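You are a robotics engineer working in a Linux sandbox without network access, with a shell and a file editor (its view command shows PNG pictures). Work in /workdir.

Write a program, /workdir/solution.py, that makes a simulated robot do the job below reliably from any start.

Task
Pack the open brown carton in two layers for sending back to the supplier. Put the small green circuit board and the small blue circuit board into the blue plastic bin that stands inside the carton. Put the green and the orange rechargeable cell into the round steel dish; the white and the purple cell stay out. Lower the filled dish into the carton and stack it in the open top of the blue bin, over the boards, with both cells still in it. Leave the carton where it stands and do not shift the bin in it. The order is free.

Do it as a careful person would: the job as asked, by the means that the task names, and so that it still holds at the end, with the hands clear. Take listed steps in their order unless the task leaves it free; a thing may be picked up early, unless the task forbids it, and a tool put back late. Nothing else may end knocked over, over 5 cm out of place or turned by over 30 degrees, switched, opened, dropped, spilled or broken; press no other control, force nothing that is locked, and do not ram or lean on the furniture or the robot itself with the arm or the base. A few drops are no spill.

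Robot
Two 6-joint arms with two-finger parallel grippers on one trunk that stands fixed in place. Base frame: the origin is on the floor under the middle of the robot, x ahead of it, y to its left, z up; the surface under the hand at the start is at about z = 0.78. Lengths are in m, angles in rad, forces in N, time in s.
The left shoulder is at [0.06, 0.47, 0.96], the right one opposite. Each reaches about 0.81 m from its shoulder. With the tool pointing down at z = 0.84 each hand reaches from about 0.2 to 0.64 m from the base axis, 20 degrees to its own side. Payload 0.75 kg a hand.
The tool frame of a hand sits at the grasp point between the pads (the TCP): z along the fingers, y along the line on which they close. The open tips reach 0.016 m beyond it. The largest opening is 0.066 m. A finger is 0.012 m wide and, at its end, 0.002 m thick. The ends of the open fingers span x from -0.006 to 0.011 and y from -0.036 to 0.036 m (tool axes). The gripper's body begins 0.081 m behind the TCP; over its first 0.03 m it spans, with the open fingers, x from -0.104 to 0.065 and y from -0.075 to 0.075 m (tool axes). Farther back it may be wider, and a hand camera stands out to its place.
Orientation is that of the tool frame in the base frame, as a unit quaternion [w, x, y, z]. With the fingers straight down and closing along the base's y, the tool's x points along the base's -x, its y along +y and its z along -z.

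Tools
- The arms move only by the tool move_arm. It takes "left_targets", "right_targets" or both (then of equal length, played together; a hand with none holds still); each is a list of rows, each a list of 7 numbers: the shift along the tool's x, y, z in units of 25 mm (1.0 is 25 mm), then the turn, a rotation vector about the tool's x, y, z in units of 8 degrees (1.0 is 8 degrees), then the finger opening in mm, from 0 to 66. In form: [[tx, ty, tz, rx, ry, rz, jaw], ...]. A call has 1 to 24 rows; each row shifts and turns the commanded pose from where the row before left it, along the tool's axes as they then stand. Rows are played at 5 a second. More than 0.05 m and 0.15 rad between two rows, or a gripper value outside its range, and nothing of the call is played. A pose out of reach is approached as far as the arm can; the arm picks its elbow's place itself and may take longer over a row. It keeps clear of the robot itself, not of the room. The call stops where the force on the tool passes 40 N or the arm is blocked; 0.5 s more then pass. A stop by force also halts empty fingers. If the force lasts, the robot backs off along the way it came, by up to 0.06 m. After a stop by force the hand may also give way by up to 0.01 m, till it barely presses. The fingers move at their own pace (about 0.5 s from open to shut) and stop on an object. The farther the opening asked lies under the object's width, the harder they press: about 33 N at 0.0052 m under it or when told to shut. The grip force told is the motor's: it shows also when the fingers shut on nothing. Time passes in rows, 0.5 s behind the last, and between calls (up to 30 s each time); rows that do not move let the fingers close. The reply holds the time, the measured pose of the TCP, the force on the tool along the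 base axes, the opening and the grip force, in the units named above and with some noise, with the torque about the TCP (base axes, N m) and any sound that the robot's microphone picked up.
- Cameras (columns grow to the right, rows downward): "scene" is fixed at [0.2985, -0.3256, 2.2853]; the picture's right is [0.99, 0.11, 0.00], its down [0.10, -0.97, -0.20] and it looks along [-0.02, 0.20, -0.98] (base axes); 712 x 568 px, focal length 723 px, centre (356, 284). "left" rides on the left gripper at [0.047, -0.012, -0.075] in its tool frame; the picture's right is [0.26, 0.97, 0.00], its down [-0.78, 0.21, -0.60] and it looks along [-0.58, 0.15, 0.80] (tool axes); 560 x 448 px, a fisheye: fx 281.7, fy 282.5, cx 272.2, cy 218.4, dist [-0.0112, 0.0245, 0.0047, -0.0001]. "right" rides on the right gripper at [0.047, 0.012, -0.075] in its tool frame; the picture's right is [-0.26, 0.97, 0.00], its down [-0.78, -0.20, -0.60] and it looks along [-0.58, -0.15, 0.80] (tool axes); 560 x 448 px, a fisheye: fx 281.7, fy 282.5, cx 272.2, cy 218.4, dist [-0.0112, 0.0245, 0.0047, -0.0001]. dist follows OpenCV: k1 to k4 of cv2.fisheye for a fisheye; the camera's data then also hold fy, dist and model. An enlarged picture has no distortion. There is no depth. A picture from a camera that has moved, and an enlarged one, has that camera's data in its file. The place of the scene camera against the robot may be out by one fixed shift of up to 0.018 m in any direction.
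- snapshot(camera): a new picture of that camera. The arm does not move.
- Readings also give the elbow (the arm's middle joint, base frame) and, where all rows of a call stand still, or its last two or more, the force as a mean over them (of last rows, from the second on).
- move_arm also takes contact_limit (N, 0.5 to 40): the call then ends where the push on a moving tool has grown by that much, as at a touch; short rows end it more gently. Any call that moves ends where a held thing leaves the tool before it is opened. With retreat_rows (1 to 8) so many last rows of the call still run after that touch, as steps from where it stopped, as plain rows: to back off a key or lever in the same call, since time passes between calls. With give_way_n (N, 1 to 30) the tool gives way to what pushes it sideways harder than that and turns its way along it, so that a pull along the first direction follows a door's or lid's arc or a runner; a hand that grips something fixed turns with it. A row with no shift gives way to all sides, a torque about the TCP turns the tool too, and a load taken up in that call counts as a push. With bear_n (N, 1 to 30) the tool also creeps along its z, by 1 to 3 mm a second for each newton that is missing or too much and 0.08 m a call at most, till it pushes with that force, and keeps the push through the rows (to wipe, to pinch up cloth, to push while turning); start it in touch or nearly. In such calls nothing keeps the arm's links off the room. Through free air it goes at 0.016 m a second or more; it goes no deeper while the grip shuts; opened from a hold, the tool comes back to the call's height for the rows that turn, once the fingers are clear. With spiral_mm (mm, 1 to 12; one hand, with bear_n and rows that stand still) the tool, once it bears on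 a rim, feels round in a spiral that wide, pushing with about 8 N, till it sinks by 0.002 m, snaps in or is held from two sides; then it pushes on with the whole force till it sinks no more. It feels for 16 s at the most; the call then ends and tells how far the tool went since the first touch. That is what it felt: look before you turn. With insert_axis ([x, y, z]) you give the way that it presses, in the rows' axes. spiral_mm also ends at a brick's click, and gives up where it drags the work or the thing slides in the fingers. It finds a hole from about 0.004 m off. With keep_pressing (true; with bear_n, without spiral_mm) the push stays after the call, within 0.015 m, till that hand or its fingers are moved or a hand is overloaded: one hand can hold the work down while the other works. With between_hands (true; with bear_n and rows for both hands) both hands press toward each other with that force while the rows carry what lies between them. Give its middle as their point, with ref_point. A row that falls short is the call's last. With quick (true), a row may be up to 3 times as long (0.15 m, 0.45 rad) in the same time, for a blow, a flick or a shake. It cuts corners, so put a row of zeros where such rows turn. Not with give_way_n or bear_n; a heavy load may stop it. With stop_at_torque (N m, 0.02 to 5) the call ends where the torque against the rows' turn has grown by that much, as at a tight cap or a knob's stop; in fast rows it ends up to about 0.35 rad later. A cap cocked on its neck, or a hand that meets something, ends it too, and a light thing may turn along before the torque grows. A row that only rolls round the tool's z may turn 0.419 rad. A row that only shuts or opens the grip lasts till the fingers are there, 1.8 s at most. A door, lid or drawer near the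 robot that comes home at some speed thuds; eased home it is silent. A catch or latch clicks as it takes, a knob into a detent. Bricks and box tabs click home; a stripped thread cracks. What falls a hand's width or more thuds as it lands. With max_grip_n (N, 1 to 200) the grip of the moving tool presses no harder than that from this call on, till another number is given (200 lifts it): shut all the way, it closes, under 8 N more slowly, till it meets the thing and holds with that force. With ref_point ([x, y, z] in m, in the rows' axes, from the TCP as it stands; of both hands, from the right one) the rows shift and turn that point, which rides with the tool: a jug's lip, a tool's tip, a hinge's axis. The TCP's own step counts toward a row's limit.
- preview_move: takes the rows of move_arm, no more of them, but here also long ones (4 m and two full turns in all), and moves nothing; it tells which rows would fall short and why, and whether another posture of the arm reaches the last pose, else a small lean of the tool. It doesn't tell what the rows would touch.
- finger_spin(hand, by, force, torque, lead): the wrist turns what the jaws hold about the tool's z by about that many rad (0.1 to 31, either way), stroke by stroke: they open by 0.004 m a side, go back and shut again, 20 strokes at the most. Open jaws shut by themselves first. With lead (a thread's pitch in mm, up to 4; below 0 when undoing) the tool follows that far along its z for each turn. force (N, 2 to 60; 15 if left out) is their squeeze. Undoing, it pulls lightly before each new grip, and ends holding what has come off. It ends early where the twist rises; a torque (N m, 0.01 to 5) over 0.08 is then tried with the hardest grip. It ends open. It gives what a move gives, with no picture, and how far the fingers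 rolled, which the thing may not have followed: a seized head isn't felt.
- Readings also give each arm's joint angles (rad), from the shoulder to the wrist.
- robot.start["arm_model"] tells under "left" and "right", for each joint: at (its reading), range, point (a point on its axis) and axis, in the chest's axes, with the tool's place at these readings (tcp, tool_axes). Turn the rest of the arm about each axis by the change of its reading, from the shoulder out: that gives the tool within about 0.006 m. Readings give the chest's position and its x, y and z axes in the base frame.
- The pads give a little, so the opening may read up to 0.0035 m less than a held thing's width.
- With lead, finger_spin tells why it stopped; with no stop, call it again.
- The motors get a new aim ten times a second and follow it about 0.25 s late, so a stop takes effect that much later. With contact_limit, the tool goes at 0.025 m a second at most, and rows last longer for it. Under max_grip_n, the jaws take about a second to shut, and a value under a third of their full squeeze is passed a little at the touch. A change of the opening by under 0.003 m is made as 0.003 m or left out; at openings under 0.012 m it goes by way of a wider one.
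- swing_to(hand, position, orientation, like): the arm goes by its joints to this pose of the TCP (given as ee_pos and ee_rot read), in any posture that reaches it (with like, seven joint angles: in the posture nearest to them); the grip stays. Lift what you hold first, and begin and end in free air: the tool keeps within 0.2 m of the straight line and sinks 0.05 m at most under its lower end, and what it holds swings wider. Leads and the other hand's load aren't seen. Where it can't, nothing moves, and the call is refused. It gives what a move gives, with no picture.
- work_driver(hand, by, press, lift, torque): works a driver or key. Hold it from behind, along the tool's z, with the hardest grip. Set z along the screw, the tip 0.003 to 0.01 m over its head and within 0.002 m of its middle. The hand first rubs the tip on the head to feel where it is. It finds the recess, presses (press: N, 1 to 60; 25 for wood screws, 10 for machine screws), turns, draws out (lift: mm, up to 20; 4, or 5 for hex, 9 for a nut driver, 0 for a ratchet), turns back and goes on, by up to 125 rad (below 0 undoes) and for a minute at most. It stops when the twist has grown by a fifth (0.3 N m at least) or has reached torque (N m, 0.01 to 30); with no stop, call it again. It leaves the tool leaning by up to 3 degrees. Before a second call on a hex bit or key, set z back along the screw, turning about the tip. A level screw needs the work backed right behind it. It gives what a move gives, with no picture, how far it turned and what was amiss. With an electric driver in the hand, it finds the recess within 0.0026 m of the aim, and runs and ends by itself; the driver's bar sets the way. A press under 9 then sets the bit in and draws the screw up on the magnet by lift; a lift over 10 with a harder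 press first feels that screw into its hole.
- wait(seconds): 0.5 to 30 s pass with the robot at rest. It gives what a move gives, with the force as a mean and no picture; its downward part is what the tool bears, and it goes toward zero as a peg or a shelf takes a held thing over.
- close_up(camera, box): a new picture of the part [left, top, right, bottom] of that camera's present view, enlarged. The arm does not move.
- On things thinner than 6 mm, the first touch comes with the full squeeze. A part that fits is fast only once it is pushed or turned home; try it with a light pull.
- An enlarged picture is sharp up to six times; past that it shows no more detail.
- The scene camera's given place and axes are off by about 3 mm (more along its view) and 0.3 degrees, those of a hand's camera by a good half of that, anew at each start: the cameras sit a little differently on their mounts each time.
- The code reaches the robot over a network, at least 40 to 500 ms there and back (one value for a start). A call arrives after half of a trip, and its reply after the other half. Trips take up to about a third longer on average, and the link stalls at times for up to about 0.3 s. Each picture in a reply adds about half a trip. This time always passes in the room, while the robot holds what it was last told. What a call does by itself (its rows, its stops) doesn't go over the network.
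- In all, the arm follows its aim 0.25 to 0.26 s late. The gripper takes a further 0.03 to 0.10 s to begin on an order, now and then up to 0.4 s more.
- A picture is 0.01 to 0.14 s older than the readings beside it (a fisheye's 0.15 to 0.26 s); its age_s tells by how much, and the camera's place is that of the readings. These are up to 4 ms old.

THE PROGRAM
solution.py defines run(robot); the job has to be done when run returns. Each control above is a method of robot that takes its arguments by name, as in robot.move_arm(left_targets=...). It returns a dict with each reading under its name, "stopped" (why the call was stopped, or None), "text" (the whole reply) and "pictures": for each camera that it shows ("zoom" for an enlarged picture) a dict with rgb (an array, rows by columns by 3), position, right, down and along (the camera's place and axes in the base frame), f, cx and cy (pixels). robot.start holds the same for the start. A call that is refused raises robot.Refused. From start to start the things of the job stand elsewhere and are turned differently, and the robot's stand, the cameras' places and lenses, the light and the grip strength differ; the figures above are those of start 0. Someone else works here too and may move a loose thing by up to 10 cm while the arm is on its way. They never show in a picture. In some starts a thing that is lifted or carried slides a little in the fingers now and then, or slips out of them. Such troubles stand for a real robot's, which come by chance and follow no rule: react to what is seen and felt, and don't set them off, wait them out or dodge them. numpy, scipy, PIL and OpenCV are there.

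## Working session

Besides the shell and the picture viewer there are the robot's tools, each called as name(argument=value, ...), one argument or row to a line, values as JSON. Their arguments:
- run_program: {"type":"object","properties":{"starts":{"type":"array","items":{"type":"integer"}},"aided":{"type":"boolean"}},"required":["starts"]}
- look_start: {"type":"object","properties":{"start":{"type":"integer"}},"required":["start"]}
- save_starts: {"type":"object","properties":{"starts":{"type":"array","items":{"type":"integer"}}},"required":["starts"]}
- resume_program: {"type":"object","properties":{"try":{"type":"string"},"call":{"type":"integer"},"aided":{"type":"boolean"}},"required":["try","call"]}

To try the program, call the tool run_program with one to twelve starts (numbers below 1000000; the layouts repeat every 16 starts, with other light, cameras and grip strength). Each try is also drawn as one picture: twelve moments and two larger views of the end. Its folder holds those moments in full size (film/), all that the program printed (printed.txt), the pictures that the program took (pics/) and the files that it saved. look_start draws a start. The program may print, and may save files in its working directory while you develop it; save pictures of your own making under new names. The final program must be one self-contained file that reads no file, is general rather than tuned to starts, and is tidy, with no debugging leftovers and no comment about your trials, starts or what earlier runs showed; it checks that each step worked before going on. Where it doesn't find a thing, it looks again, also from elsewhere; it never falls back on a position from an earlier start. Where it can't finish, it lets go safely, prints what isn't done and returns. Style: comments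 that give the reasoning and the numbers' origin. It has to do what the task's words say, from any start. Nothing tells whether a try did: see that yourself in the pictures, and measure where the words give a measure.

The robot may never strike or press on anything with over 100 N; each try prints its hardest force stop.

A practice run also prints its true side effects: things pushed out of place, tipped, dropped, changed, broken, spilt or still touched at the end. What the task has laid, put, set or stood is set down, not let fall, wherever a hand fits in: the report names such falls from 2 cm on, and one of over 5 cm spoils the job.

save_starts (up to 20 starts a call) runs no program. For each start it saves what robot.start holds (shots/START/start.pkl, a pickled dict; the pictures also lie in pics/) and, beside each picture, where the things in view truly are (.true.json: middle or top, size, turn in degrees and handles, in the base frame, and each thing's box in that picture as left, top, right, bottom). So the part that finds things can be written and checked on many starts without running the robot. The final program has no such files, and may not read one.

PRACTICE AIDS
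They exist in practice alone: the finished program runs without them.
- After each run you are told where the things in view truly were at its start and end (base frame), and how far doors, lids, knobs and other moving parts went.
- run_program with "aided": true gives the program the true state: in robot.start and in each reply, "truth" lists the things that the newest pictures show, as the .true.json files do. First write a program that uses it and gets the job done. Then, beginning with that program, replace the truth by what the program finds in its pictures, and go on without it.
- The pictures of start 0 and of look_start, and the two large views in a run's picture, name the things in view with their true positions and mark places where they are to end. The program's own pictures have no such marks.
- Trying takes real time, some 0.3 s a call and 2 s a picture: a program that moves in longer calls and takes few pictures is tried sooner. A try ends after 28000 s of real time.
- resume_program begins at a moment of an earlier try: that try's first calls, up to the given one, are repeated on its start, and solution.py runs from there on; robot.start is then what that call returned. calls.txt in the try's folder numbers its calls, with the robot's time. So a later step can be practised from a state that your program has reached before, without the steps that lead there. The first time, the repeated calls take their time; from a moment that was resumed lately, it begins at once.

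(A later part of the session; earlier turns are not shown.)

View /workdir/runs/034_start206/film.png

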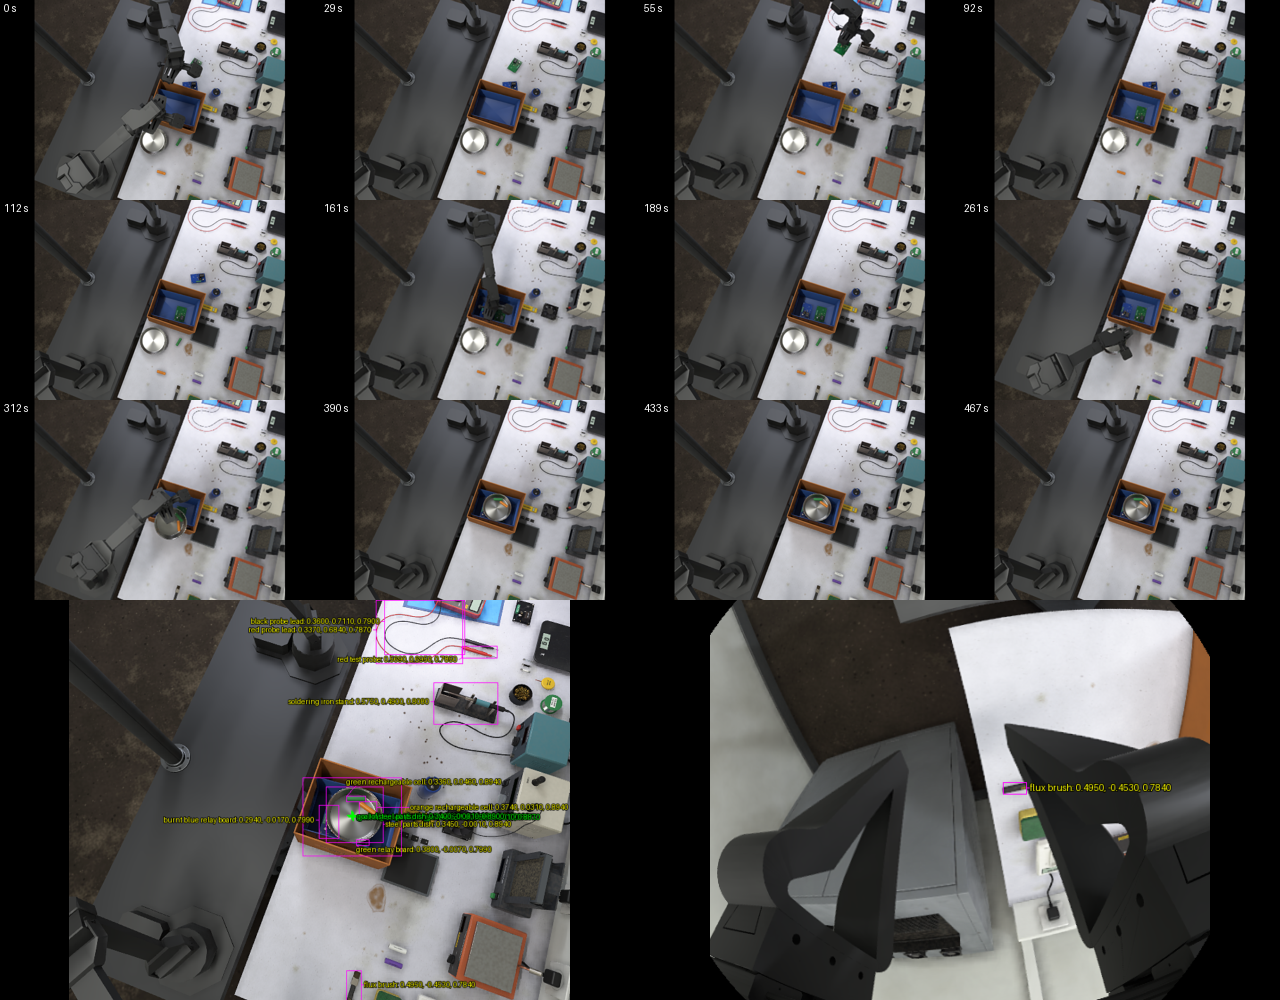

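```bash
cd /workdir; ls runs | tail -30; cat parts/p7.py
```

```text
030_start108
030_start109
030_start110
030_start111
031_start111
032_start111
033_start120
033_start121
033_start122
033_start123
033_start124
033_start125
033_start126
033_start127
033_start128
033_start129
033_start130
033_start131
034_start200
034_start201
034_start202
034_start203
034_start204
034_start205
034_start206
034_start207
034_start208
034_start209
034_start210
034_start211


# ---------------------------------------------------------------- the job

TRIES = 8       # so many goes at one thing, and it is given up
# A load crosses the carton's rim so high that it still clears it if it slides to the fingertips or swings down on the way.
OVER_CARTON = BENCH + CARTON[2] + 0.045


class Job:
    def __init__(self, robot):
        self.room = Room(robot)
        self.planner = Planner(self.room)
        self.calibrated = set()
        self.troubles = (Setback, robot.Refused, ValueError)     # the last is from a fit that breaks down

    # ------------ moving

    def go(self, arm, path):
        """Follow the path; whether it ran to its end."""
        stopped = arm.follow(path)
        if arm.load is not None and (arm.opening < 0.5 * arm.width or "left the tool" in (stopped or "")):
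            thing, arm.load, frame = arm.load, None, arm.tool @ arm.held
            in_bin = thing in self.room.boards and self.room.lies_in("bin", frame)      # unless it turns up elsewhere
            self.room.note(thing, "bin" if in_bin else None, frame)
            raise Setback(f"the {thing.name} slipped out of the fingers")
        return not stopped

    def creep(self, arm, path):
        """Follow a path of 5 mm rows, four at a time, till the tool falls behind; whether it got through.
        The force reading is no help: friction shifts it by 20 to 50 N whenever a joint turns round, and so can trip
        the force stop in free air. But the arm yields a millimetre to about 1.3 N, so such a stretch presses
        with little more than 25 N, and a stop takes that push away before the next go."""
        for stretch in np.array_split(path, (len(path) + 3) // 4):
            end = stretch[-1]
            ahead = unit(end[:3, 3] - arm.tool[:3, 3])
            if not (self.go(arm, stretch) or any(self.go(arm, arm.between(arm.tool, end, 0.005)) for _ in range(2))):
                return False
            if (end[:3, 3] - arm.tool[:3, 3]) @ ahead > 0.012:
                arm.ease(end)
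                return False
        return True

    def travel(self, arm, goal, gently=False, ignore=()):
        """The dish is carried slowly, since its cells roll; five rows are played a second. After a stop the rest is crept."""
        pace = 0.03 if arm.load is None else 0.012 if arm.load is self.room.dish else 0.02
        if gently or not self.go(arm, self.planner.way(arm, goal, pace, ignore)):
            if not self.creep(arm, self.planner.way(arm, goal, 0.005, ignore)):
                raise Setback(f"the {arm.side} hand is blocked")

    def park_pose(self, arm):
        """High and beyond its shoulder, where the arm hides nothing of the job from the scene camera."""
        return pose(arm.shoulder + [0.19, 0.09 * np.sign(arm.shoulder[1]), 0.12], DOWN)

    def park(self, arm):
        if gap(arm.tool, self.park_pose(arm)) > 0.05:
            self.travel(arm, self.park_pose(arm))

    @staticmethod
    def above(arm, goal, height, lead_in=0.0):
        """The pose that far short of the goal: back along the fingers by up to `lead_in`, the rest straight up."""
        back = min(height, lead_in)
        return arm.within_reach(shifted(goal, (height - back) * UP - back * goal[:3, 2])[None])[0]

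    # ------------ looking

    def look(self, arm, things=()):
        """Take a picture with the hand's camera, and bring up to date the hand's place, its load and the things."""
        room = self.room
        view = room.hand_view(arm)
        view.load_seen = arm.load is not None and room.see_load(view, arm)
        view.boxes_seen = room.see_boxes(view)
        view.seen = [thing for thing in things if room.locate(view, thing, thing.spot, thing.frame[:3, 3])]
        return view

    def calibrate(self, arm):
        """Look at the carton from three postures: that tells the joints' offsets, and ties the hand to the scene camera."""
        if arm in self.calibrated:
            return
        towards = unit((self.room.carton[:3, 3] - arm.shoulder) * [1, 1, 0])
        bearing, seen = np.arctan2(towards[1], towards[0]), 0
        for aside, back, pitch in ((0.0, 0.22, 0.0), (-0.7, 0.20, 0.25), (0.7, 0.18, -0.15), (0.3, 0.15, 0.0), (-0.3, 0.15, 0.1)):
            position = self.room.carton[:3, 3] - back * heading(bearing + aside) + UP * (CARTON[2] + 0.08)
            self.travel(arm, self.above(arm, pose(position, tool_axes(bearing + aside, pitch)), 0))
            seen += self.look(arm).boxes_seen
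            if seen == 3:
                break
        if seen < 2:
            raise Setback(f"the {arm.side} hand's camera does not make out the carton")
        self.calibrated.add(arm)

    def find(self, whole, thing):
        """Search the scene camera's picture for the thing, and make sure on an enlarged one. The dish is always
        enlarged, since its glare can wash out the cells in the whole picture."""
        room = self.room
        return any(room.locate(room.scene_view(whole, frame[:3, 3], 0.11), thing, spot, frame[:3, 3], learn=False)
                   for spot in room.spots(thing)
                   for frame in ([room.dish.frame] if spot == "dish" else room.candidates(whole, thing, spot)))

    def survey(self):
        """With the arms out of the way, see where everything is now."""
        room = self.room
        for arm in room.arms:
            self.park(arm)
        whole = room.scene_view()
        if not room.clutter or min(room.fit_boxes(whole, 0.006)[1].found) < 0.5:
            if not room.find_boxes(whole):
                raise Setback("the carton is not to be seen")
        things = [thing for thing in [room.dish] + room.cells + room.boards if not room.carried(thing)]
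        for thing in things:
            if thing.spot == "dish" and room.dish.spot is None:
                thing.spot = None
            elif not self.find(whole, thing) and not (thing in room.boards and thing.spot == "bin"):
                thing.spot = None       # but a board in the bin may lie in the shade, behind a wall or under the dish
        room.map_clutter(whole)
        for thing in things:
            if thing.spot is None and thing.tries < TRIES:
                self.search(thing)

    def search(self, thing):
        """Look for a thing that the scene camera doesn't show with the hands' cameras:
        where it was last, in the carton and about the bench."""
        room = self.room
        last = (room.carton if thing.frame is None else thing.frame)[:3, 3]
        for arm in sorted(room.arms, key=lambda arm: (arm.load is not None, np.linalg.norm(arm.shoulder - last))):
            if arm.load is None:
                arm.jaw = WIDE_OPEN     # else the fingers hide most of the view
            self.calibrate(arm)
            around = [arm.shoulder + 0.28 * heading(-np.sign(arm.shoulder[1]) * angle * DEG) for angle in (50, 25, 0, -25)]
            for point in [last, room.carton[:3, 3]] + around:
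                way = (point - arm.shoulder) * [1, 1, 0]
                bearing, out = np.arctan2(way[1], way[0]), np.clip(np.linalg.norm(way) - 0.04, 0.26, 0.52)
                position = (arm.shoulder + out * heading(bearing)) * [1, 1, 0] + UP * (BENCH + CARTON[2] + 0.06)
                self.travel(arm, self.above(arm, pose(position, tool_axes(bearing)), 0))
                view = self.look(arm, [room.dish] if thing.goal == "dish" and room.dish.spot in ("bench", "bin") else [])
                if any(room.locate(view, thing, spot, position) for spot in room.spots(thing)):
                    return self.park(arm)
            self.park(arm)
        thing.tries += TRIES // 2       # a second search in vain is the last

    # ------------ taking and leaving

    def approach(self, arm, plan, look, heights, lead_in=0.0, ignore=()):
        """Close in on a pose by stages, with a look at each. plan() gives a function that tells the pose by what
        was last seen; if that has moved much, someone has moved the thing or the load has slid, and it is planned anew."""
        aim, stage = None, 0
        for looks in range(12):
            if aim is None:
                aim = plan()
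                planned, stage = aim(), 0
            goal = self.above(arm, aim(), heights[stage], lead_in)
            self.travel(arm, goal, gently=stage > 0, ignore=ignore if stage > 0 else ())
            look(stage)
            if gap(planned, aim()) > 0.015:
                aim = None
            elif stage < len(heights) - 1:
                stage += 1
            else:       # the last stretch makes good 5 mm, and more where further looks bring the hand no nearer
                aside = change_between(arm.tool, self.above(arm, aim(), heights[stage], lead_in))[:2]
                if np.linalg.norm(aside) < 0.005 + 0.001 * max(looks - len(heights), 0):
                    return aim()
        raise Setback(f"the {arm.side} hand does not get to its place")

    def lower(self, arm, goal, lead_in=0.0):
        """The last stretch; gives how far the tool stays from the goal. It is lined up 1 cm short, and after that
        only the height is made good, since the fingers may be touching. A tool that is too low is left so."""
        free = all(self.creep(arm, arm.between(arm.tool, stop, 0.005)) for stop in (self.above(arm, goal, 0.01, lead_in), goal))
        for _ in range(2):
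            high = arm.tool[2, 3] - goal[2, 3]
            if not free or high < 0.002:
                break
            down = shifted(arm.tool, -high * UP)
            free = self.go(arm, down[None])
            if free and arm.tool[2, 3] - goal[2, 3] > 0.8 * high:       # it stands on something
                arm.ease(down)
                break
        return gap(arm.tool, shifted(goal, UP * min(arm.tool[2, 3] - goal[2, 3], 0)))

    def take(self, arm, thing):
        room = self.room
        inside = [cell for cell in room.cells if thing is room.dish and cell.spot == "dish"]

        def plan():
            arm.grip, arm.jaw = self.planner.grasp(arm, thing)
            return lambda: thing.frame @ arm.grip

        def look(stage):
            if thing not in self.look(arm, [thing] + inside).seen:
                raise Setback(f"the {thing.name} is not where it was")

        goal = self.approach(arm, plan, look, (0.09, max(0.03, thing.lead_in)), thing.lead_in, [thing])
        if self.lower(arm, goal, thing.lead_in) > 0.005:
            raise Setback(f"the fingers do not get down to the {thing.name}")
        arm.set_jaw(0)
        if arm.opening < thing.least_width:
            raise Setback(f"the fingers missed the {thing.name}")
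        arm.load, arm.held, arm.width, arm.taken = thing, inverse(arm.tool) @ thing.frame, arm.opening, (thing.spot, arm.tool)
        thing.spot, thing.arm = "hand", arm

    def lift(self, arm, height, lead_in=0.0):
        self.go(arm, arm.between(arm.tool, self.above(arm, arm.tool, height, lead_in), 0.005))

    def check_hold(self, arm):
        """Look at the load. If it has slid or swung by more than three times the scatter of a grasp, it is put back to
        be taken anew. So is one that the camera can't make out, unless that goes on: then the opening is trusted."""
        thing, seen = arm.load, self.look(arm).load_seen
        loose = arm.slide[2] > 0.007 or np.linalg.norm(arm.slide[3:]) > 12 * DEG
        if loose if seen else thing.tries <= TRIES // 2:
            self.put_back(arm)
            raise Setback(f"the {thing.name} does not hang in the hand as it should")

    def leave(self, arm, spot):
        room, thing = self.room, arm.load
        if spot == "bin":       # a load that has swung down would catch on the carton's rim
            short = OVER_CARTON - place(arm.tool @ arm.held, thing.points)[:, 2].min()
            self.travel(arm, self.above(arm, arm.tool, max(short, 0)))
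            self.check_hold(arm)

        def plan():
            rest = self.planner.rest(arm, spot, self.release_opening(arm))
            return lambda: room.support(spot, thing)[0] @ rest @ inverse(arm.held)

        def look(stage):
            there = [other for other in room.things if other.spot == spot and thing is not room.dish]
            view = self.look(arm, [room.dish] * (spot == "dish") + there)
            if stage == 0 and not (room.dish in view.seen if spot == "dish" else view.boxes_seen):
                raise Setback(f"the {spot} is not where it was")

        over_carton = OVER_CARTON - room.support(spot, thing)[0][2, 3]
        heights = (0.08, 0.025) if spot == "dish" else (over_carton, 0.025) if thing is room.dish else (over_carton, 0.09, 0.025)
        goal = self.approach(arm, plan, look, heights)
        if self.lower(arm, goal) > 0.008:
            raise Setback(f"the {thing.name} does not get down to its place")
        self.let_go(arm, spot)
        self.travel(arm, self.above(arm, goal, 0.09 if spot == "dish" or thing is room.dish else 0.12, thing.lead_in))
        if thing not in self.look(arm, [room.dish, thing] if spot == "dish" else [thing]).seen:
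            raise Setback(f"the {thing.name} is not seen in the {spot}")

    def level(self, arm):
        """The dish went into the bin tilted, or the hand's rail would have met the carton's rim. It pivots on the bin's long
        sides, so the shut fingertips press its high side down. They lie across the rim, which allows them 7 mm either way."""
        dish, out = self.room.dish, self.room.dish.frame[:3, 3] - arm.shoulder
        high, bearing = np.arctan2(-dish.frame[1, 2], -dish.frame[0, 2]), np.arctan2(out[1], out[0])
        rim = place(dish.frame, UP * DISH_HEIGHT) + (DISH_RIM - DISH_WALL / 2) * heading(high)
        goal = self.above(arm, with_pads_at(rim, tool_axes(bearing + wrapped(2 * (high - bearing)) / 2), 0), 0)
        arm.jaw = 0
        self.planner.check(arm, goal, arm.jaw, [dish], "level the dish")
        self.approach(arm, lambda: lambda: goal, lambda stage: self.look(arm), (0.06, 0.025), ignore=[dish])
        self.lower(arm, goal)
        self.lift(arm, 0.035)

    @staticmethod
    def release_opening(arm):
        """The pads give by 3.5 mm, so this frees the thing by nearly 4 mm a side."""
        return min(arm.opening + 0.011, WIDE_OPEN)

    def let_go(self, arm, spot):
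        thing, arm.load = arm.load, None
        self.room.note(thing, spot, arm.tool @ arm.held)
        arm.set_jaw(self.release_opening(arm))
        self.lift(arm, 0.035, thing.lead_in)

    def put_back(self, arm):
        """Set the load down where it was taken from."""
        spot, tool = arm.taken
        self.travel(arm, self.above(arm, tool, 0.05))
        self.lower(arm, tool)
        self.let_go(arm, spot)

    # ------------ the whole

    def move(self, thing):
        """Bring the thing to its goal, with the nearer hand or the one that holds it."""
        room = self.room
        for needed in [thing] + [room.dish] * (thing.goal == "dish"):
            if needed.spot is None:
                raise Setback(f"the {needed.name} is not to be seen")
        nearer = min(room.arms, key=lambda arm: np.linalg.norm(arm.shoulder - thing.frame[:3, 3]))
        arm = thing.arm if thing.spot == "hand" else nearer
        if arm not in self.calibrated:
            self.calibrate(arm)
            self.survey()       # the scene camera's place is now known better
            return self.move(thing)
        if arm.load not in (None, thing):
            self.put_back(arm)
        if thing is room.dish and thing.spot == "bin":
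            return self.level(arm)
        if arm.load is None:
            self.take(arm, thing)
            self.lift(arm, 0.03)
            self.check_hold(arm)
        self.leave(arm, thing.goal)

    def pack(self):
        """Boards, cells, dish; the dish last, since it closes the bin."""
        room = self.room
        for arm in room.arms:       # the hands start well above everything
            arm.follow(arm.between(arm.tool, self.park_pose(arm), 0.03))
        failed_surveys = 0
        while failed_surveys < TRIES:
            thing = None
            try:
                self.survey()
                waiting = [thing for thing in room.things if thing.tries < TRIES and not room.done(thing)]
                if not waiting:
                    break
                thing = min(waiting, key=lambda thing: thing.spot != "hand")
                thing.tries += 1
                self.move(thing)
            except self.troubles as trouble:
                print("Setback:", trouble)
                failed_surveys += thing is None
                # A board or a cell is kept for a second go at setting it down. The dish would hang tilted meanwhile.
                self.recover(keep=thing not in (None, room.dish) and thing.tries % 2 == 1)
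        self.recover(keep=False)
        for thing in room.things:
            if not room.done(thing):
                print(f"Not done: the {thing.name} is not in its place in the {thing.goal}.")

    def recover(self, keep):
        """Empty the hands, unless their loads are to be kept, and take them out of the way."""
        for arm in self.room.arms:
            try:
                if arm.load is None and arm.jaw == 0:
                    arm.set_jaw(self.release_opening(arm))
                if arm.load is not None and not keep:
                    self.put_back(arm)
                self.park(arm)
            except self.troubles as trouble:
                print("Setback:", trouble)
                arm.follow(arm.between(arm.tool, self.above(arm, arm.tool, 0.03), 0.005))


def run(robot):
    Job(robot).pack()
```

```bash
cd /workdir; cat parts/p5.py
```

```text
# ---------------------------------------------------------------- the things of the job

def tool_axes(yaw, pitch=0.0, roll=0.0):
    """Fingers down, turned by the yaw, then leant about the closing line (pitch) and across it (roll)."""
    yaw, pitch, roll = np.broadcast_arrays(yaw, pitch, roll)
    return turn(yaw[..., None] * UP) @ DOWN @ turn(pitch[..., None] * [0, 1, 0]) @ turn(roll[..., None] * [1, 0, 0])


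def with_pads_at(points, axes, depth):
    """The tool poses at which the points lie midway between the pads, `depth` up from the fingertips."""
    return pose(points - axes @ [PAD_X, 0, TIP] + depth * axes[..., 2], axes)


class Thing:
    """A loose thing. `spot` is where it was last seen ("bench", "bin", "dish", "hand" or None), `frame` how it lay,
    and `arm` the one that took it last.

    Each kind tells how to find it (places, parts), its signed distance from points in its frame, and how to
    take and leave it: grips and rests turn rows of numbers, within grip_range and rest_range, into poses
    and a measure of how much each is disliked, so that a search can weigh them against the room for the hand.
    """
    rest = 0.0          # height of its origin over what it lies on
    lead_in = 0.0       # for this last stretch the fingers come and go along their own axis, not straight down
    give = np.array([0.004, 0.0007, 0.004, 0.02, 0.2, 0.02])    # in tool axes, how far the pads let it shift and turn

    def __init__(self, name, colour=None):
        self.name, self.colour = name, colour
        self.spot = self.frame = self.arm = None
        self.tries = 0
        self.points = edge_points(self.solids, 0.012)


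class Board(Thing):
    """A circuit board. It is taken by its relay: held so, it hangs lowest, and the hand is too wide for the bin."""
    goal = "bin"
    solids = [BOARD_BODY, RELAY_BODY, TERMINAL_BODY]
    least_width = 0.015
    depth = 0.012       # the fingertips go this far down the relay's 15 mm

    def places(self, surface, spot):
        pattern = [(np.vstack([patch(0.022, 0.020, (-0.019, 0.006, BOARD[2])),
                               patch(0.040, 0.001, (0, 0.026, BOARD[2]))]), self.colour, True),
                   (patch(0.009, 0.006, RELAY), self.colour, False)]
        if spot == "bin" and self.colour == "blue":     # blue on blue: its green terminal block tells it
            pattern += [(patch(0.012, 0.001, TERMINAL), "green", True),
                        (edge_points([rectangle(0.022, 0.010, 0)], 0.004) + TERMINAL, "green", False)]
        else:
            pattern.append((edge_points([rectangle(BOARD[0] + 0.006, BOARD[1] + 0.006, BOARD[2])], 0.005), self.colour, False))
        return surface.best_places(*surface.colour_match(pattern, np.arange(0, 360, 10) * DEG), 0.2, 0)

    def parts(self, in_sight, spot):
        def uncovered(eye, points, frame):
            return in_sight(eye, points) & ~hidden_by([RELAY_BODY, TERMINAL_BODY], frame, eye, points, 0.001)
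        if self.colour == "green" or spot == "bench":
            return [Part(BOARD_PLATE, self.colour, uncovered)]
        # Against the blue bin, and with glare on it, the blue board has only plain edges and its terminal block.
        return [Part(TERMINAL_BODY, "green", lambda eye, points, frame: in_sight(eye, points)),
                Part(BOARD_PLATE, None, uncovered) if spot == "hand" else
                Part(RELAY_BODY, None, lambda eye, points, frame: in_sight(eye, points))]

    def distance(self, points):
        return box_distance(points - UP * RELAY[2] / 2, np.r_[BOARD[:2], RELAY[2] / 2])

    # A grip's numbers: one of four sides, and the pitch.
    grip_range = [(0, 4), (-45 * DEG, 45 * DEG)]

    def grips(self, numbers):
        """Tool poses in the thing's frame, the openings to come with, and how much each grip is disliked."""
        side, pitch = np.floor(numbers[:, 0]), numbers[:, 1]
        lengthwise = side % 2 == 1
        tools = with_pads_at(RELAY - UP * self.depth / 2, tool_axes(side * np.pi / 2, pitch), self.depth / 2)
        # Crosswise, a finger must pass between the relay and a capacitor 11 mm from it.
        # From side 1 the board reaches towards the bin's end, which leaves most room for the other one.
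        dislike = np.abs(pitch) / (30 * DEG) + 1.5 * ~lengthwise + 0.5 * (side == 3)
        return tools, np.where(lengthwise, 0.043, 0.030), dislike

    # x, y and yaw in the bin, the tilts about the bin's axes, and the height left to fall. The hand's rail
    # is wider than the bin and would stop on its rim 15 mm early; tilted, one end of the rail dips into
    # the bin and the board's far end comes down on the floor.
    rest_range = [(-0.075, 0.075), (-0.03, 0.03), (-np.pi, np.pi), (-16 * DEG, 16 * DEG), (-8 * DEG, 8 * DEG), (0, 0.015)]

    def rests(self, numbers):
        x, y, yaw, about_x, about_y, fall = numbers.T
        axes = turn(np.c_[about_x, about_y, 0 * x]) @ turn(yaw[:, None] * UP)
        corners = box(*BOARD[:2], 0, 0) @ axes.swapaxes(1, 2)
        from_middle = (np.sign(x)[:, None] * (x[:, None] + corners[..., 0])).min(1)    # each keeps to its half of the bin
        dislike = ((about_x / (14 * DEG)) ** 2 + (about_y / (8 * DEG)) ** 2 + fall / 0.0015
                   + np.maximum(0.012 - from_middle, 0) / 0.003)
        return pose(np.c_[x, y, fall - corners[..., 2].min(1)], axes), dislike


class Cell(Thing):
    goal = "dish"
    solids = [CELL_BODY]
    rest = CELL_RADIUS
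    least_width = 0.009

    def places(self, surface, spot):
        pattern = [(patch(0.020, 0.003, UP * CELL_RADIUS), self.colour, True),
                   (edge_points([rectangle(CELL_HALF + 0.008, CELL_RADIUS + 0.008, CELL_RADIUS)], 0.004), self.colour, False)]
        # Both ends look alike, so the yaws are counted round the last one known.
        last = 0 if self.frame is None else yaw_of(inverse(surface.frame) @ self.frame)
        yaws = last + np.arange(-90, 90, 10) * DEG
        # The wrap's saturation is 0.7 (orange) or 0.45 (green). Its mirror image in the steel is paler, and
        # so is the brown floor beside the bench; but so is the wrap itself under glare.
        return [frame for saturation in (0.45 if self.colour == "orange" else 0.28, 0.0)
                for frame in surface.best_places(*surface.colour_match(pattern, yaws, saturation), 0.3, self.rest)]

    def parts(self, in_sight, spot):
        def stands_out(eye, points, frame):     # against the carton behind it, an orange edge doesn't
            behind = 0.02 * (self.colour == "orange" and spot == "bench")
            return in_sight(eye, points) & in_sight(eye, points + behind * unit(points - eye))
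        return [Part(CELL_BODY, self.colour, stands_out)]

    def distance(self, points):
        return corner_distance(np.abs(points[..., 0]) - CELL_HALF, np.hypot(points[..., 1], points[..., 2]) - CELL_RADIUS)

    # One of four sides, the pitch and the roll. Beside a wall the hand's rail has no room across the
    # cell; then the cell is taken by its ends, with the hand leaning away.
    grip_range = [(0, 4), (-45 * DEG, 45 * DEG), (-15 * DEG, 15 * DEG)]

    def grips(self, numbers):
        side, pitch = np.floor(numbers[:, 0]), numbers[:, 1]
        by_ends = side % 2 == 1
        roll = numbers[:, 2] * ~by_ends
        axes = tool_axes(side * np.pi / 2, pitch, roll)
        # The lowest corner of the shut fingertips comes to 1 mm over what the cell lies on.
        drop = 0.0055 * np.abs(np.sin(pitch)) + (CELL_RADIUS + 0.002) * np.abs(np.sin(roll))
        depth = (CELL_RADIUS - 0.001 - drop) / -axes[:, 2, 2]
        tools = with_pads_at(np.zeros(3), axes, depth[:, None])
        dislike = np.abs(pitch) / (30 * DEG) + np.abs(roll) / (12 * DEG) + 0.8 * by_ends
        return tools, np.where(by_ends, WIDE_OPEN, 0.034), dislike

    # x, y and yaw on the dish's floor, and how far one end is tipped down, for a hand that leans too far to fit in.
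    rest_range = [(-0.035, 0.035), (-0.035, 0.035), (-np.pi, np.pi), (-25 * DEG, 25 * DEG)]

    def rests(self, numbers):
        x, y, yaw, tip = numbers.T
        fingers = self.arm.held[2, :3]      # it is round, so it may be rolled till the hand stands upright over it
        axes = turn(yaw[:, None] * UP) @ turn(tip[:, None] * [0, 1, 0]) @ turn([-np.arctan2(fingers[1], -fingers[2]), 0, 0])
        height = CELL_RADIUS + CELL_HALF * np.abs(np.sin(tip)) + 0.001
        return pose(np.c_[x, y, height], axes), np.hypot(x, y) / 0.03 + np.abs(tip) / (6 * DEG)


class Dish(Thing):
    """The steel dish. It is pinched by its sloping wall, the fingers leaning out along it."""
    goal = "bin"
    solids = [DISH_BODY]
    least_width = 0.0012
    slope = 21 * DEG
    lead_in = 0.033
    give = np.array([0.004, 0.0012, 0.008, 0.07, 0.2, 0.05])    # its weight is far off the pads, and twists them

    def places(self, surface, spot):
        rings = [(DISH_RIM - 0.001, DISH_HEIGHT), (DISH_FLOOR_RADIUS, DISH_FLOOR)]
        return surface.best_places(*surface.ring_match(rings), 0.2, 0)

    def parts(self, in_sight, spot):
        return [Part(DISH_RIM_LINE, None, lambda eye, points, frame: in_sight(eye, points)),
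                Part(DISH_FLOOR_LINE, None, lambda eye, points, frame: in_sight(eye, points) & seen_in_dish(eye, points, frame))]

    def distance(self, points, inside=False):
        share = np.clip((points[..., 2] - DISH_FLOOR) / (DISH_HEIGHT - DISH_FLOOR), -1, 1)
        out = np.hypot(points[..., 0], points[..., 1]) - DISH_FLOOR_RADIUS - share * (DISH_RIM - DISH_WALL - DISH_FLOOR_RADIUS)
        return corner_distance(np.where(inside, -out, out - DISH_WALL), points[..., 2] - DISH_HEIGHT)

    # Where on the rim, which way round the hand is, the pitch, and how far the fingertips go down the wall's 30 mm.
    # The dish's weight levers the fingers apart, and only a deep hold is safe under a weak grip. The shallow one
    # stays above a cell that lies against the wall.
    grip_range = [(-np.pi, np.pi), (0, 2), (-25 * DEG, 25 * DEG), (0.014, 0.027)]

    def grips(self, numbers):
        azimuth, flip, pitch, depth = numbers[:, 0], np.floor(numbers[:, 1]), numbers[:, 2], numbers[:, 3:]
        axes = turn(heading(azimuth + np.pi / 2) * self.slope) @ tool_axes(azimuth + (flip - 0.5) * np.pi, pitch)
        points = (DISH_RIM - DISH_WALL / 2 - depth / 2 * np.tan(self.slope)) * heading(azimuth) + UP * (DISH_HEIGHT - depth / 2)
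        dislike = np.abs(pitch) / (20 * DEG) + (0.027 - depth[:, 0]) / 0.002
        return with_pads_at(points, axes, depth / 2), np.full(len(numbers), 0.026), dislike

    # The rim is only a millimetre or two wider than the bin: if one side dips under the bin's edge, the dish falls through.
    # So it goes in level across the bin and in its middle, held towards one of the bin's ends, from where it sinks evenly.
    # The numbers: x in the bin, which end, the hand's angle off that end, and the tilt that raises the held side.
    rest_range = [(-0.012, 0.012), (0, 2), (-30 * DEG, 30 * DEG), (0, 9 * DEG)]

    def rests(self, numbers):
        x, end, aside, tilt = numbers[:, 0], np.floor(numbers[:, 1]) * np.pi, numbers[:, 2], numbers[:, 3]
        hold = np.arctan2(*inverse(self.arm.held)[[1, 0], 3])
        axes = turn(heading(end - np.pi / 2) * tilt[:, None]) @ turn((end + aside - hold)[:, None] * UP)
        rim = np.c_[x, 0 * x, 0 * x + DISH_HEIGHT - 0.001]      # a little low, so that the bin bears it before the fingers open
        return pose(rim - DISH_HEIGHT * axes[:, :, 2], axes), (x / 0.012) ** 2 + (aside / (10 * DEG)) ** 2 + (tilt / (5 * DEG)) ** 2


def corner_distance(first, second):
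    """Signed distance from a body, given those from two of its sides that meet at a right angle."""
    return np.hypot(np.maximum(first, 0), np.maximum(second, 0)) + np.minimum(np.maximum(first, second), 0)


def outline_distance(points, half):
    return corner_distance(np.abs(points[..., 0]) - half[..., 0], np.abs(points[..., 1]) - half[..., 1])


def box_distance(points, half):
    return corner_distance(outline_distance(points, half), np.abs(points[..., 2]) - half[2])


# ---------------------------------------------------------------- what is known of the work place

# Standard deviations of what is unknown at first. The joints' offsets account for the "2 to 6 degrees"
# by which a hand lies off its readings; they leave about 1.5 mm and 0.4 degrees, which change with the posture.
OFFSET_SPREAD = np.array([1.5, 1.0, 1.0, 3.0, 2.5, 2.5]) * DEG
REST_SPREAD = np.array([0.002] * 3 + [0.5 * DEG] * 3)
SCENE_SPREAD = np.array([0.010] * 3 + [0.3 * DEG] * 3)
MOUNT_SPREAD = np.array([0.002] * 3 + [0.2 * DEG] * 3)
BOX_SPREAD = np.array([0.02, 0.02, 6 * DEG] * 2)                    # carton and bin, as the pattern search finds them
LYING_SPREAD = np.array([0.01, 0.01, 0.0004, 0.006, 0.006, 0.2])    # a thing that lies flat
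STANDING_SPREAD = np.r_[LYING_SPREAD[:5], 1e-4]                     # the dish is round, so its yaw is held
HANGING_SPREAD = np.array([0.005] * 3 + [0.15, 0.15, 1e-4])         # the dish in the bin's top
# How a load may have moved between the pads since the last look: along the tool's x, along its z, and about its y.
SLIDES = [(0, 0, 0), (0, 0.006, 0), (0, 0.012, 0), (0, 0.018, 0), (0, 0.024, 0), (0.008, 0, 0), (-0.008, 0, 0),
          *((0, down, swing) for down, swing in itertools.product((0, 0.009), (0.2, -0.2, 0.4, -0.4, 0.8, -0.8)))]
SCENE, BOXES = slice(24, 30), slice(30, 36)
WORK_AREA = (pose((0.40, 0, BENCH)), (0.32, 0.72))                  # the part of the bench that the arms reach


class Room:
    """A Kalman filter over both arms' errors, the scene camera's error and the places of carton and bin,
    and the loose things as they were last seen."""

    def __init__(self, robot):
        self.robot = robot
        self.gains = {camera: white_gains(picture["rgb"]) for camera, picture in robot.start["pictures"].items()}
        self.state = np.zeros(36)
        self.cov = np.diag(np.r_[OFFSET_SPREAD, REST_SPREAD, OFFSET_SPREAD, REST_SPREAD, SCENE_SPREAD, BOX_SPREAD] ** 2)
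        self.arms = [Arm(robot, "left", self.state[:12]), Arm(robot, "right", self.state[12:24])]
        self.boards = [Board("green board", "green"), Board("blue board", "blue")]
        self.cells = [Cell("green cell", "green"), Cell("orange cell", "orange")]
        self.dish = Dish("dish")
        self.things = self.boards + self.cells + [self.dish]
        self.clutter = []

    @staticmethod
    def boxes_at(numbers):
        return flat_pose(*numbers[:2], BENCH, numbers[2]), flat_pose(*numbers[3:5], BENCH + CARD, numbers[5])

    @property
    def carton(self):
        return self.boxes_at(self.state[BOXES])[0]

    @property
    def bin(self):
        return self.boxes_at(self.state[BOXES])[1]

    # ------------ pictures

    def attach(self, view, base, rates):
        """Tie the view's camera to the filter: it rides on `base`, which is off by rates @ state."""
        riding = inverse(base) @ view.frame
        view.rates = rates
< truncated lines 260-265 >
...picture, or, given that, a new enlarged one that reaches `half` around a point."""
        if whole is None:
            picture = self.robot.snapshot(camera="scene")["pictures"]["scene"]
        else:
            size = half * whole.focal[0] / np.linalg.norm(around - whole.frame[:3, 3]) * whole.size / whole.size[1]
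            middle = np.clip(whole.pixels(around), size, whole.size - size)
            box = [int(edge) for edge in (*(middle - size), *(middle + size))]
            picture = self.robot.close_up(camera="scene", box=box)["pictures"]["zoom"]
        view = View(picture, self.gains["scene"])
        return self.attach(view, view.frame, np.eye(36)[SCENE])

    def hand_view(self, arm):
        view = View(self.robot.snapshot(camera=arm.side)["pictures"][arm.side], self.gains[arm.side])
        camera = inverse(arm.read) @ view.frame
        fingers = [pose((0, side * arm.opening / 2, 0)) for side in FINGERS]
        if arm.mount is None and arm.load is None:
            # Grasps hang on where the camera sits against the fingers, and the picture shows that.
            outlines = [Part(Line(FINGER_OUTLINE * [1, side, 1], closed=False), "dark") for side in FINGERS]
            fit = Fit(view, outlines, lambda x: (nudged(camera, x), fingers), MOUNT_SPREAD, 0.06)
            arm.mount = fit.x if min(fit.found) > 0.8 else None
        view.frame = camera if arm.mount is None else nudged(camera, arm.mount)
        for solid, frame in zip(FINGERS.values(), fingers):
            view.cover(solid, frame, 4)
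        rows, columns = np.indices(view.blind.shape)
        view.blind[np.hypot(columns - view.centre[0], rows - view.centre[1]) > 1.12 * view.focal[0]] = 1    # the lens's rim
        view.frame = arm.read @ view.frame

        # What the joints' offsets don't explain is forgotten as the hand moves on.
        first = 12 * self.arms.index(arm)
        rest = slice(first + 6, first + 12)
        kept = np.ones(36)
        kept[rest] = 0.9 * np.exp(-gap(arm.last_look, arm.read) / 0.15)
        arm.last_look = arm.read
        self.state *= kept
        self.cov *= np.outer(kept, kept)
        self.cov[rest, rest] += np.diag((1 - kept[rest] ** 2) * REST_SPREAD ** 2)
        rates = np.zeros((6, 36))
        rates[:, first:first + 12] = np.hstack([arm.linkage(arm.read)[1], np.eye(6)])
        return self.attach(view, arm.read, rates)

    def learn(self, view, rates, fit):
        """Take a fit into the filter, if it is plausible. Its first numbers are the change of rates @ state."""
        prior, count = rates @ self.cov @ rates.T, len(rates)
        if fit.x[:count] @ np.linalg.solve(prior, fit.x[:count]) > 40:
            return False
        gain = self.cov @ rates.T @ np.linalg.inv(prior)
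        self.state += gain @ fit.x[:count]
        self.cov += gain @ (fit.cov[:count, :count] - prior) @ gain.T
        view.frame = view.camera(0)
        return True

    def sight_reach(self, view, distance):
        """The angle by which something at that distance may lie off its expected place in the view."""
        spread = np.sqrt(np.diag(view.rates @ self.cov @ view.rates.T))
        return 2.5 * np.hypot(spread[:3].max() / distance, spread[3:].max())

    # ------------ carton and bin

    def fit_boxes(self, view, reach):
        """Fit the carton's outline and the bin's rim. The bin's front is cut low, so its rim ends there."""
        def rim_in_sight(eye, points, frame):
            return self.sight("carton")(eye, points) & (place(inverse(frame), points)[:, 0] > -0.095)

        def build(x):
            return view.camera(x[:6]), self.boxes_at(self.state[BOXES] + x[6:])

        rates = np.vstack([view.rates, np.eye(36)[BOXES]])
        parts = [Part(CARTON_BODY, "orange"), Part(BIN_RIM, "blue", rim_in_sight)]
        return rates, Fit(view, parts, build, rates @ self.cov @ rates.T, reach)

    def see_boxes(self, view):
        """Correct the camera by the carton and the bin. Whether they were seen, and where they should be."""
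        rates, fit = self.fit_boxes(view, min(self.sight_reach(view, 0.2) + 0.02, 0.2))
        return fit.share > 0.6 and fit.share * sum(fit.shown) > 12 and self.learn(view, rates, fit)

    def find_boxes(self, whole):
        """Find the carton by its brown rim round the blue bin, in the scene camera's picture."""
        surface = Surface(whole, *WORK_AREA, lambda eye, points: True)
        pattern = [(patch(0.10, 0.06, UP * 0.11), "blue", True), (edge_points([BIN_RIM], 0.01), "blue", True),
                   (edge_points([rectangle(*(CARTON - [CARD, CARD, 0]))], 0.01), "orange", True)]
        for frame in surface.best_places(*surface.colour_match(pattern, np.arange(-90, 90, 5) * DEG), 0.1, 0):
            self.state[BOXES] = [*frame[:2, 3], yaw_of(frame)] * 2
            self.cov[BOXES, :] = self.cov[:, BOXES] = 0
            self.cov[BOXES, BOXES] = np.diag(BOX_SPREAD ** 2)
            view = self.scene_view(whole, frame[:3, 3] + UP * 0.12, 0.2)
            rates, fit = self.fit_boxes(view, 0.02)
            if min(fit.found) > 0.6 and self.learn(view, rates, fit):
                whole.frame = whole.camera(0)
                return True
        return False

    # ------------ loose things

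    def sight(self, spot, thing=None):
        """A test for which points at the spot an eye can see."""
        def in_sight(eye, points):
            if spot == "dish":
                return seen_in_dish(eye, points, self.dish.frame) & self.sight(self.dish.spot, self.dish)(eye, points)
            if spot == "hand":
                return np.ones(points.shape[:-1], bool)
            if spot == "bench":
                seen = ~hidden_by([CARTON_BODY], self.carton, eye, points)
            else:
                seen = seen_in_box(eye, points, self.carton, *(CARTON - [CARD, CARD, 0]))
            if spot == "bin" and thing is not self.dish:
                seen &= seen_in_box(eye, points, self.bin, *BIN_TOP_INSIDE, BIN[2])
            if thing is not self.dish and self.dish.spot in ("bench", "bin"):
                seen &= ~hidden_by(self.dish.solids, self.dish.frame, eye, points)
            return seen
        return in_sight

    def support(self, spot, thing):
        """The frame of what the thing would lie on at the spot, and the half sizes of the area to search there."""
        if spot == "bench":
            return WORK_AREA
        if spot == "dish":
            return self.dish.frame @ pose(UP * DISH_FLOOR), (0.10, 0.10)
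        return self.bin @ pose(UP * (DISH_SEAT if thing is self.dish else BIN_FLOOR)), (0.17, 0.13)

    def lies_in(self, spot, frame):
        """Whether a thing's middle at that frame is within the spot's walls."""
        if spot == "dish":
            return np.linalg.norm(place(inverse(self.dish.frame), frame[:3, 3])[:2]) < DISH_FLOOR_RADIUS
        if spot == "bin":
            return outline_distance(place(inverse(self.bin), frame[:3, 3]), BIN_FLOOR_INSIDE) < 0
        return outline_distance(place(inverse(self.carton), frame[:3, 3]), CARTON) > 0

    def spots(self, thing):
        """Where the thing may be, the likeliest first."""
        spots = ["bench"] if thing.goal == "dish" and self.dish.spot in (None, "hand") else ["bench", thing.goal]
        return sorted(spots, key=lambda spot: spot != thing.spot)

    def carried(self, thing):
        return thing.spot == "hand" or (thing.spot == "dish" and self.dish.spot == "hand")

    def done(self, thing):
        if thing is not self.dish or thing.spot != "bin":
            return thing.spot == thing.goal
        # Seated, the dish hangs by its sloping wall on the bin's two long sides, and keeps any tilt that it is left with.
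        # The hand gets it level to about 3 degrees; with each go a degree more is accepted, so that there is an end to it.
        seat = inverse(self.support("bin", thing)[0]) @ thing.frame
        return seat[2, 2] > np.cos((3 + thing.tries) * DEG) and (np.abs(seat[:3, 3]) < [0.03, 0.012, 0.01]).all()

    def candidates(self, view, thing, spot, around=None):
        frame, half = self.support(spot, thing)
        if around is not None and spot == "bench":
            frame, half = pose((*around[:2], BENCH)), (0.2, 0.2)    # it may have been moved by 0.1 m
        places = thing.places(Surface(view, frame, half, self.sight(spot, thing)), spot)
        return [frame for frame in places if self.lies_in(spot, frame)]

    def locate(self, view, thing, spot, around=None, learn=True):
        """Look for the thing at the spot; where it is found, note its frame. It helps to place the camera, too."""
        parts = thing.parts(self.sight(spot, thing), spot)
        own = LYING_SPREAD if thing is not self.dish else STANDING_SPREAD if spot == "bench" else HANGING_SPREAD
        spread = block_diag(view.rates @ self.cov @ view.rates.T * (1 if learn else 1e-6), np.diag(own ** 2))
        starts, fits = self.candidates(view, thing, spot, around), []
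        if thing.spot == spot and learn:        # also as it was last, but lying flat
            support = self.support(spot, thing)[0]
            last = inverse(support) @ thing.frame
            starts.append(support @ flat_pose(*last[:2, 3], thing.rest, yaw_of(last) * (thing is not self.dish)))
        for frame in starts:
            def build(x):
                return view.camera(x[:6]), [frame @ nudged(np.eye(4), x[6:])] * len(parts)

            fit = Fit(view, parts, build, spread, 0.008 / np.linalg.norm(frame[:3, 3] - view.frame[:3, 3]))
            if fit.share * sum(fit.shown) >= (11 if learn else 22):     # fewer edge points could be anything's
                fits.append(fit)
                if fit.share > 0.85:
                    break
        # On the white bench a coloured thing shows nearly all its outline; steel, the bin's shade and
        # the mirror images in the dish hide some of it.
        least = 0.5 if spot == "dish" else 0.75 if spot == "bench" and thing.colour else 0.6
        for fit in sorted(fits, key=lambda fit: -fit.share):
            if fit.share > least and (not learn or self.learn(view, view.rates, fit)):
                self.note(thing, spot, fit.frames[0])
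                return True
        return False

    def note(self, thing, spot, frame):
        for cell in self.cells:
            if thing is self.dish and cell.spot == "dish":
                cell.frame = frame @ inverse(thing.frame) @ cell.frame
        thing.spot, thing.frame = spot, frame

    def see_load(self, view, arm):
        """Measure how the thing hangs in the hand, and then mark it as in the way. Whether it was seen."""
        parts = arm.load.parts(self.sight("hand"), "hand")
        tool, gripped = arm.tool, inverse(arm.grip @ PADS)

        def fit_near(slide, spread, reach, start=None):
            def build(x):
                return view.frame, [tool @ nudged(PADS, slide + x) @ gripped] * len(parts)
            return Fit(view, parts, build, spread, reach, start)

        def worth(fit):     # a fit far from the last one has to be clearly better: the bin has edges, too
            return fit.share - min(10 * gap(tool @ arm.held, fit.frames[0]), 0.12)

        fits = [fit_near(arm.slide, arm.load.give / 5, 0.015)]      # mostly it has not moved
        for aside, down, swing in SLIDES:
            if fits[-1].share > 0.9:
                break
            start = arm.slide + [aside, 0, down, 0, swing, 0]
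            slid = start * [1, 0, start[2] > 0, 0, 1, 0] * (np.abs(start) > arm.load.give)      # the rest is scatter
            fits.append(fit_near(slid, arm.load.give, 0.045, start - slid))
        fit = max(fits, key=worth)
        seen = sum(fit.shown) >= 12 and worth(fit) > 0.55
        if seen:
            arm.held = inverse(tool) @ fit.frames[0]
        for solid in arm.load.solids:
            view.cover(solid, tool @ arm.held, 6)
        return seen

    # ------------ room for the hand

    def map_clutter(self, whole):
        """Guess where other things stand: what is dark or strongly coloured on the white bench and not ours.
        One picture gives no heights, so a thing is taken to be as tall as it is wide, twice over."""
        def not_ours(eye, points):
            return ~np.any([hidden_by(solids, frame, eye, points, 0.008) for solids, frame in
                            [([CARTON_BODY], self.carton)] + [(t.solids, t.frame) for t in self.things if t.spot]], 0)

        hsv, seen = Surface(whole, WORK_AREA[0], np.add(WORK_AREA[1], 0.1), not_ours).layer(whole.hsv, 0)
        taken = seen & ((hsv[..., 2] < 0.4 * np.percentile(hsv[..., 2], 80)) | (hsv[..., 1] > 0.45))
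        depth = GRID * cv2.distanceTransform(taken.astype(np.uint8), cv2.DIST_L2, 5)
        self.clutter = [(4 * radius, GRID * cv2.distanceTransform((depth < radius).astype(np.uint8), cv2.DIST_L2, 5) - radius)
                        for radius in (0.006, 0.012, 0.022, 0.04)]

    def clutter_distance(self, points):
        cells = np.rint((points[..., :2] - WORK_AREA[0][:2, 3] + np.add(WORK_AREA[1], 0.1)) / GRID).astype(int)
        cells = np.clip(cells, 0, np.array(self.clutter[0][1].shape) - 1)
        return np.min([np.maximum(away[cells[..., 0], cells[..., 1]], points[..., 2] - BENCH - height)
                       for height, away in self.clutter], 0).min(-1)

    def clearance(self, points, tcp, ignore=()):
        """For each set of points, its least distance from carton, bin and things. A box that the TCP is
        over counts as solid outside its opening, any other as solid all through: thin walls are easily missed."""
        local = place(inverse(self.carton), points)
        inside = outline_distance(place(inverse(self.carton), tcp), CARTON)[:, None] < 0
        out = outline_distance(local, CARTON)
        over = local[..., 2] - CARTON[2] + inside * np.maximum(out, 0) / 2      # the rail's end may hang over the rim
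        least = corner_distance(np.where(inside, -out - CARD, out), over).min(-1)
        if inside.any() and "bin" not in ignore:
            local = place(inverse(self.bin), points)
            half = BIN_FLOOR_INSIDE + np.clip(local[..., 2:] / BIN[2], 0, 1) * (BIN_TOP_INSIDE - BIN_FLOOR_INSIDE)
            to_bin = corner_distance(-outline_distance(local, half), local[..., 2] - BIN[2]).min(-1)
            least = np.where(inside[:, 0], np.minimum(least, to_bin), least)
        for thing in self.things:
            if self.carried(thing) or thing.spot is None or thing in ignore:
                continue
            if np.linalg.norm(tcp - thing.frame[:3, 3], axis=1).min() > 0.25:
                continue
            local = place(inverse(thing.frame), points)
            if thing is self.dish:
                over = np.linalg.norm(place(inverse(thing.frame), tcp)[:, None, :2], axis=-1) < DISH_RIM
                least = np.minimum(least, thing.distance(local, over).min(-1))
            else:
                least = np.minimum(least, thing.distance(local).min(-1))
        return least
```

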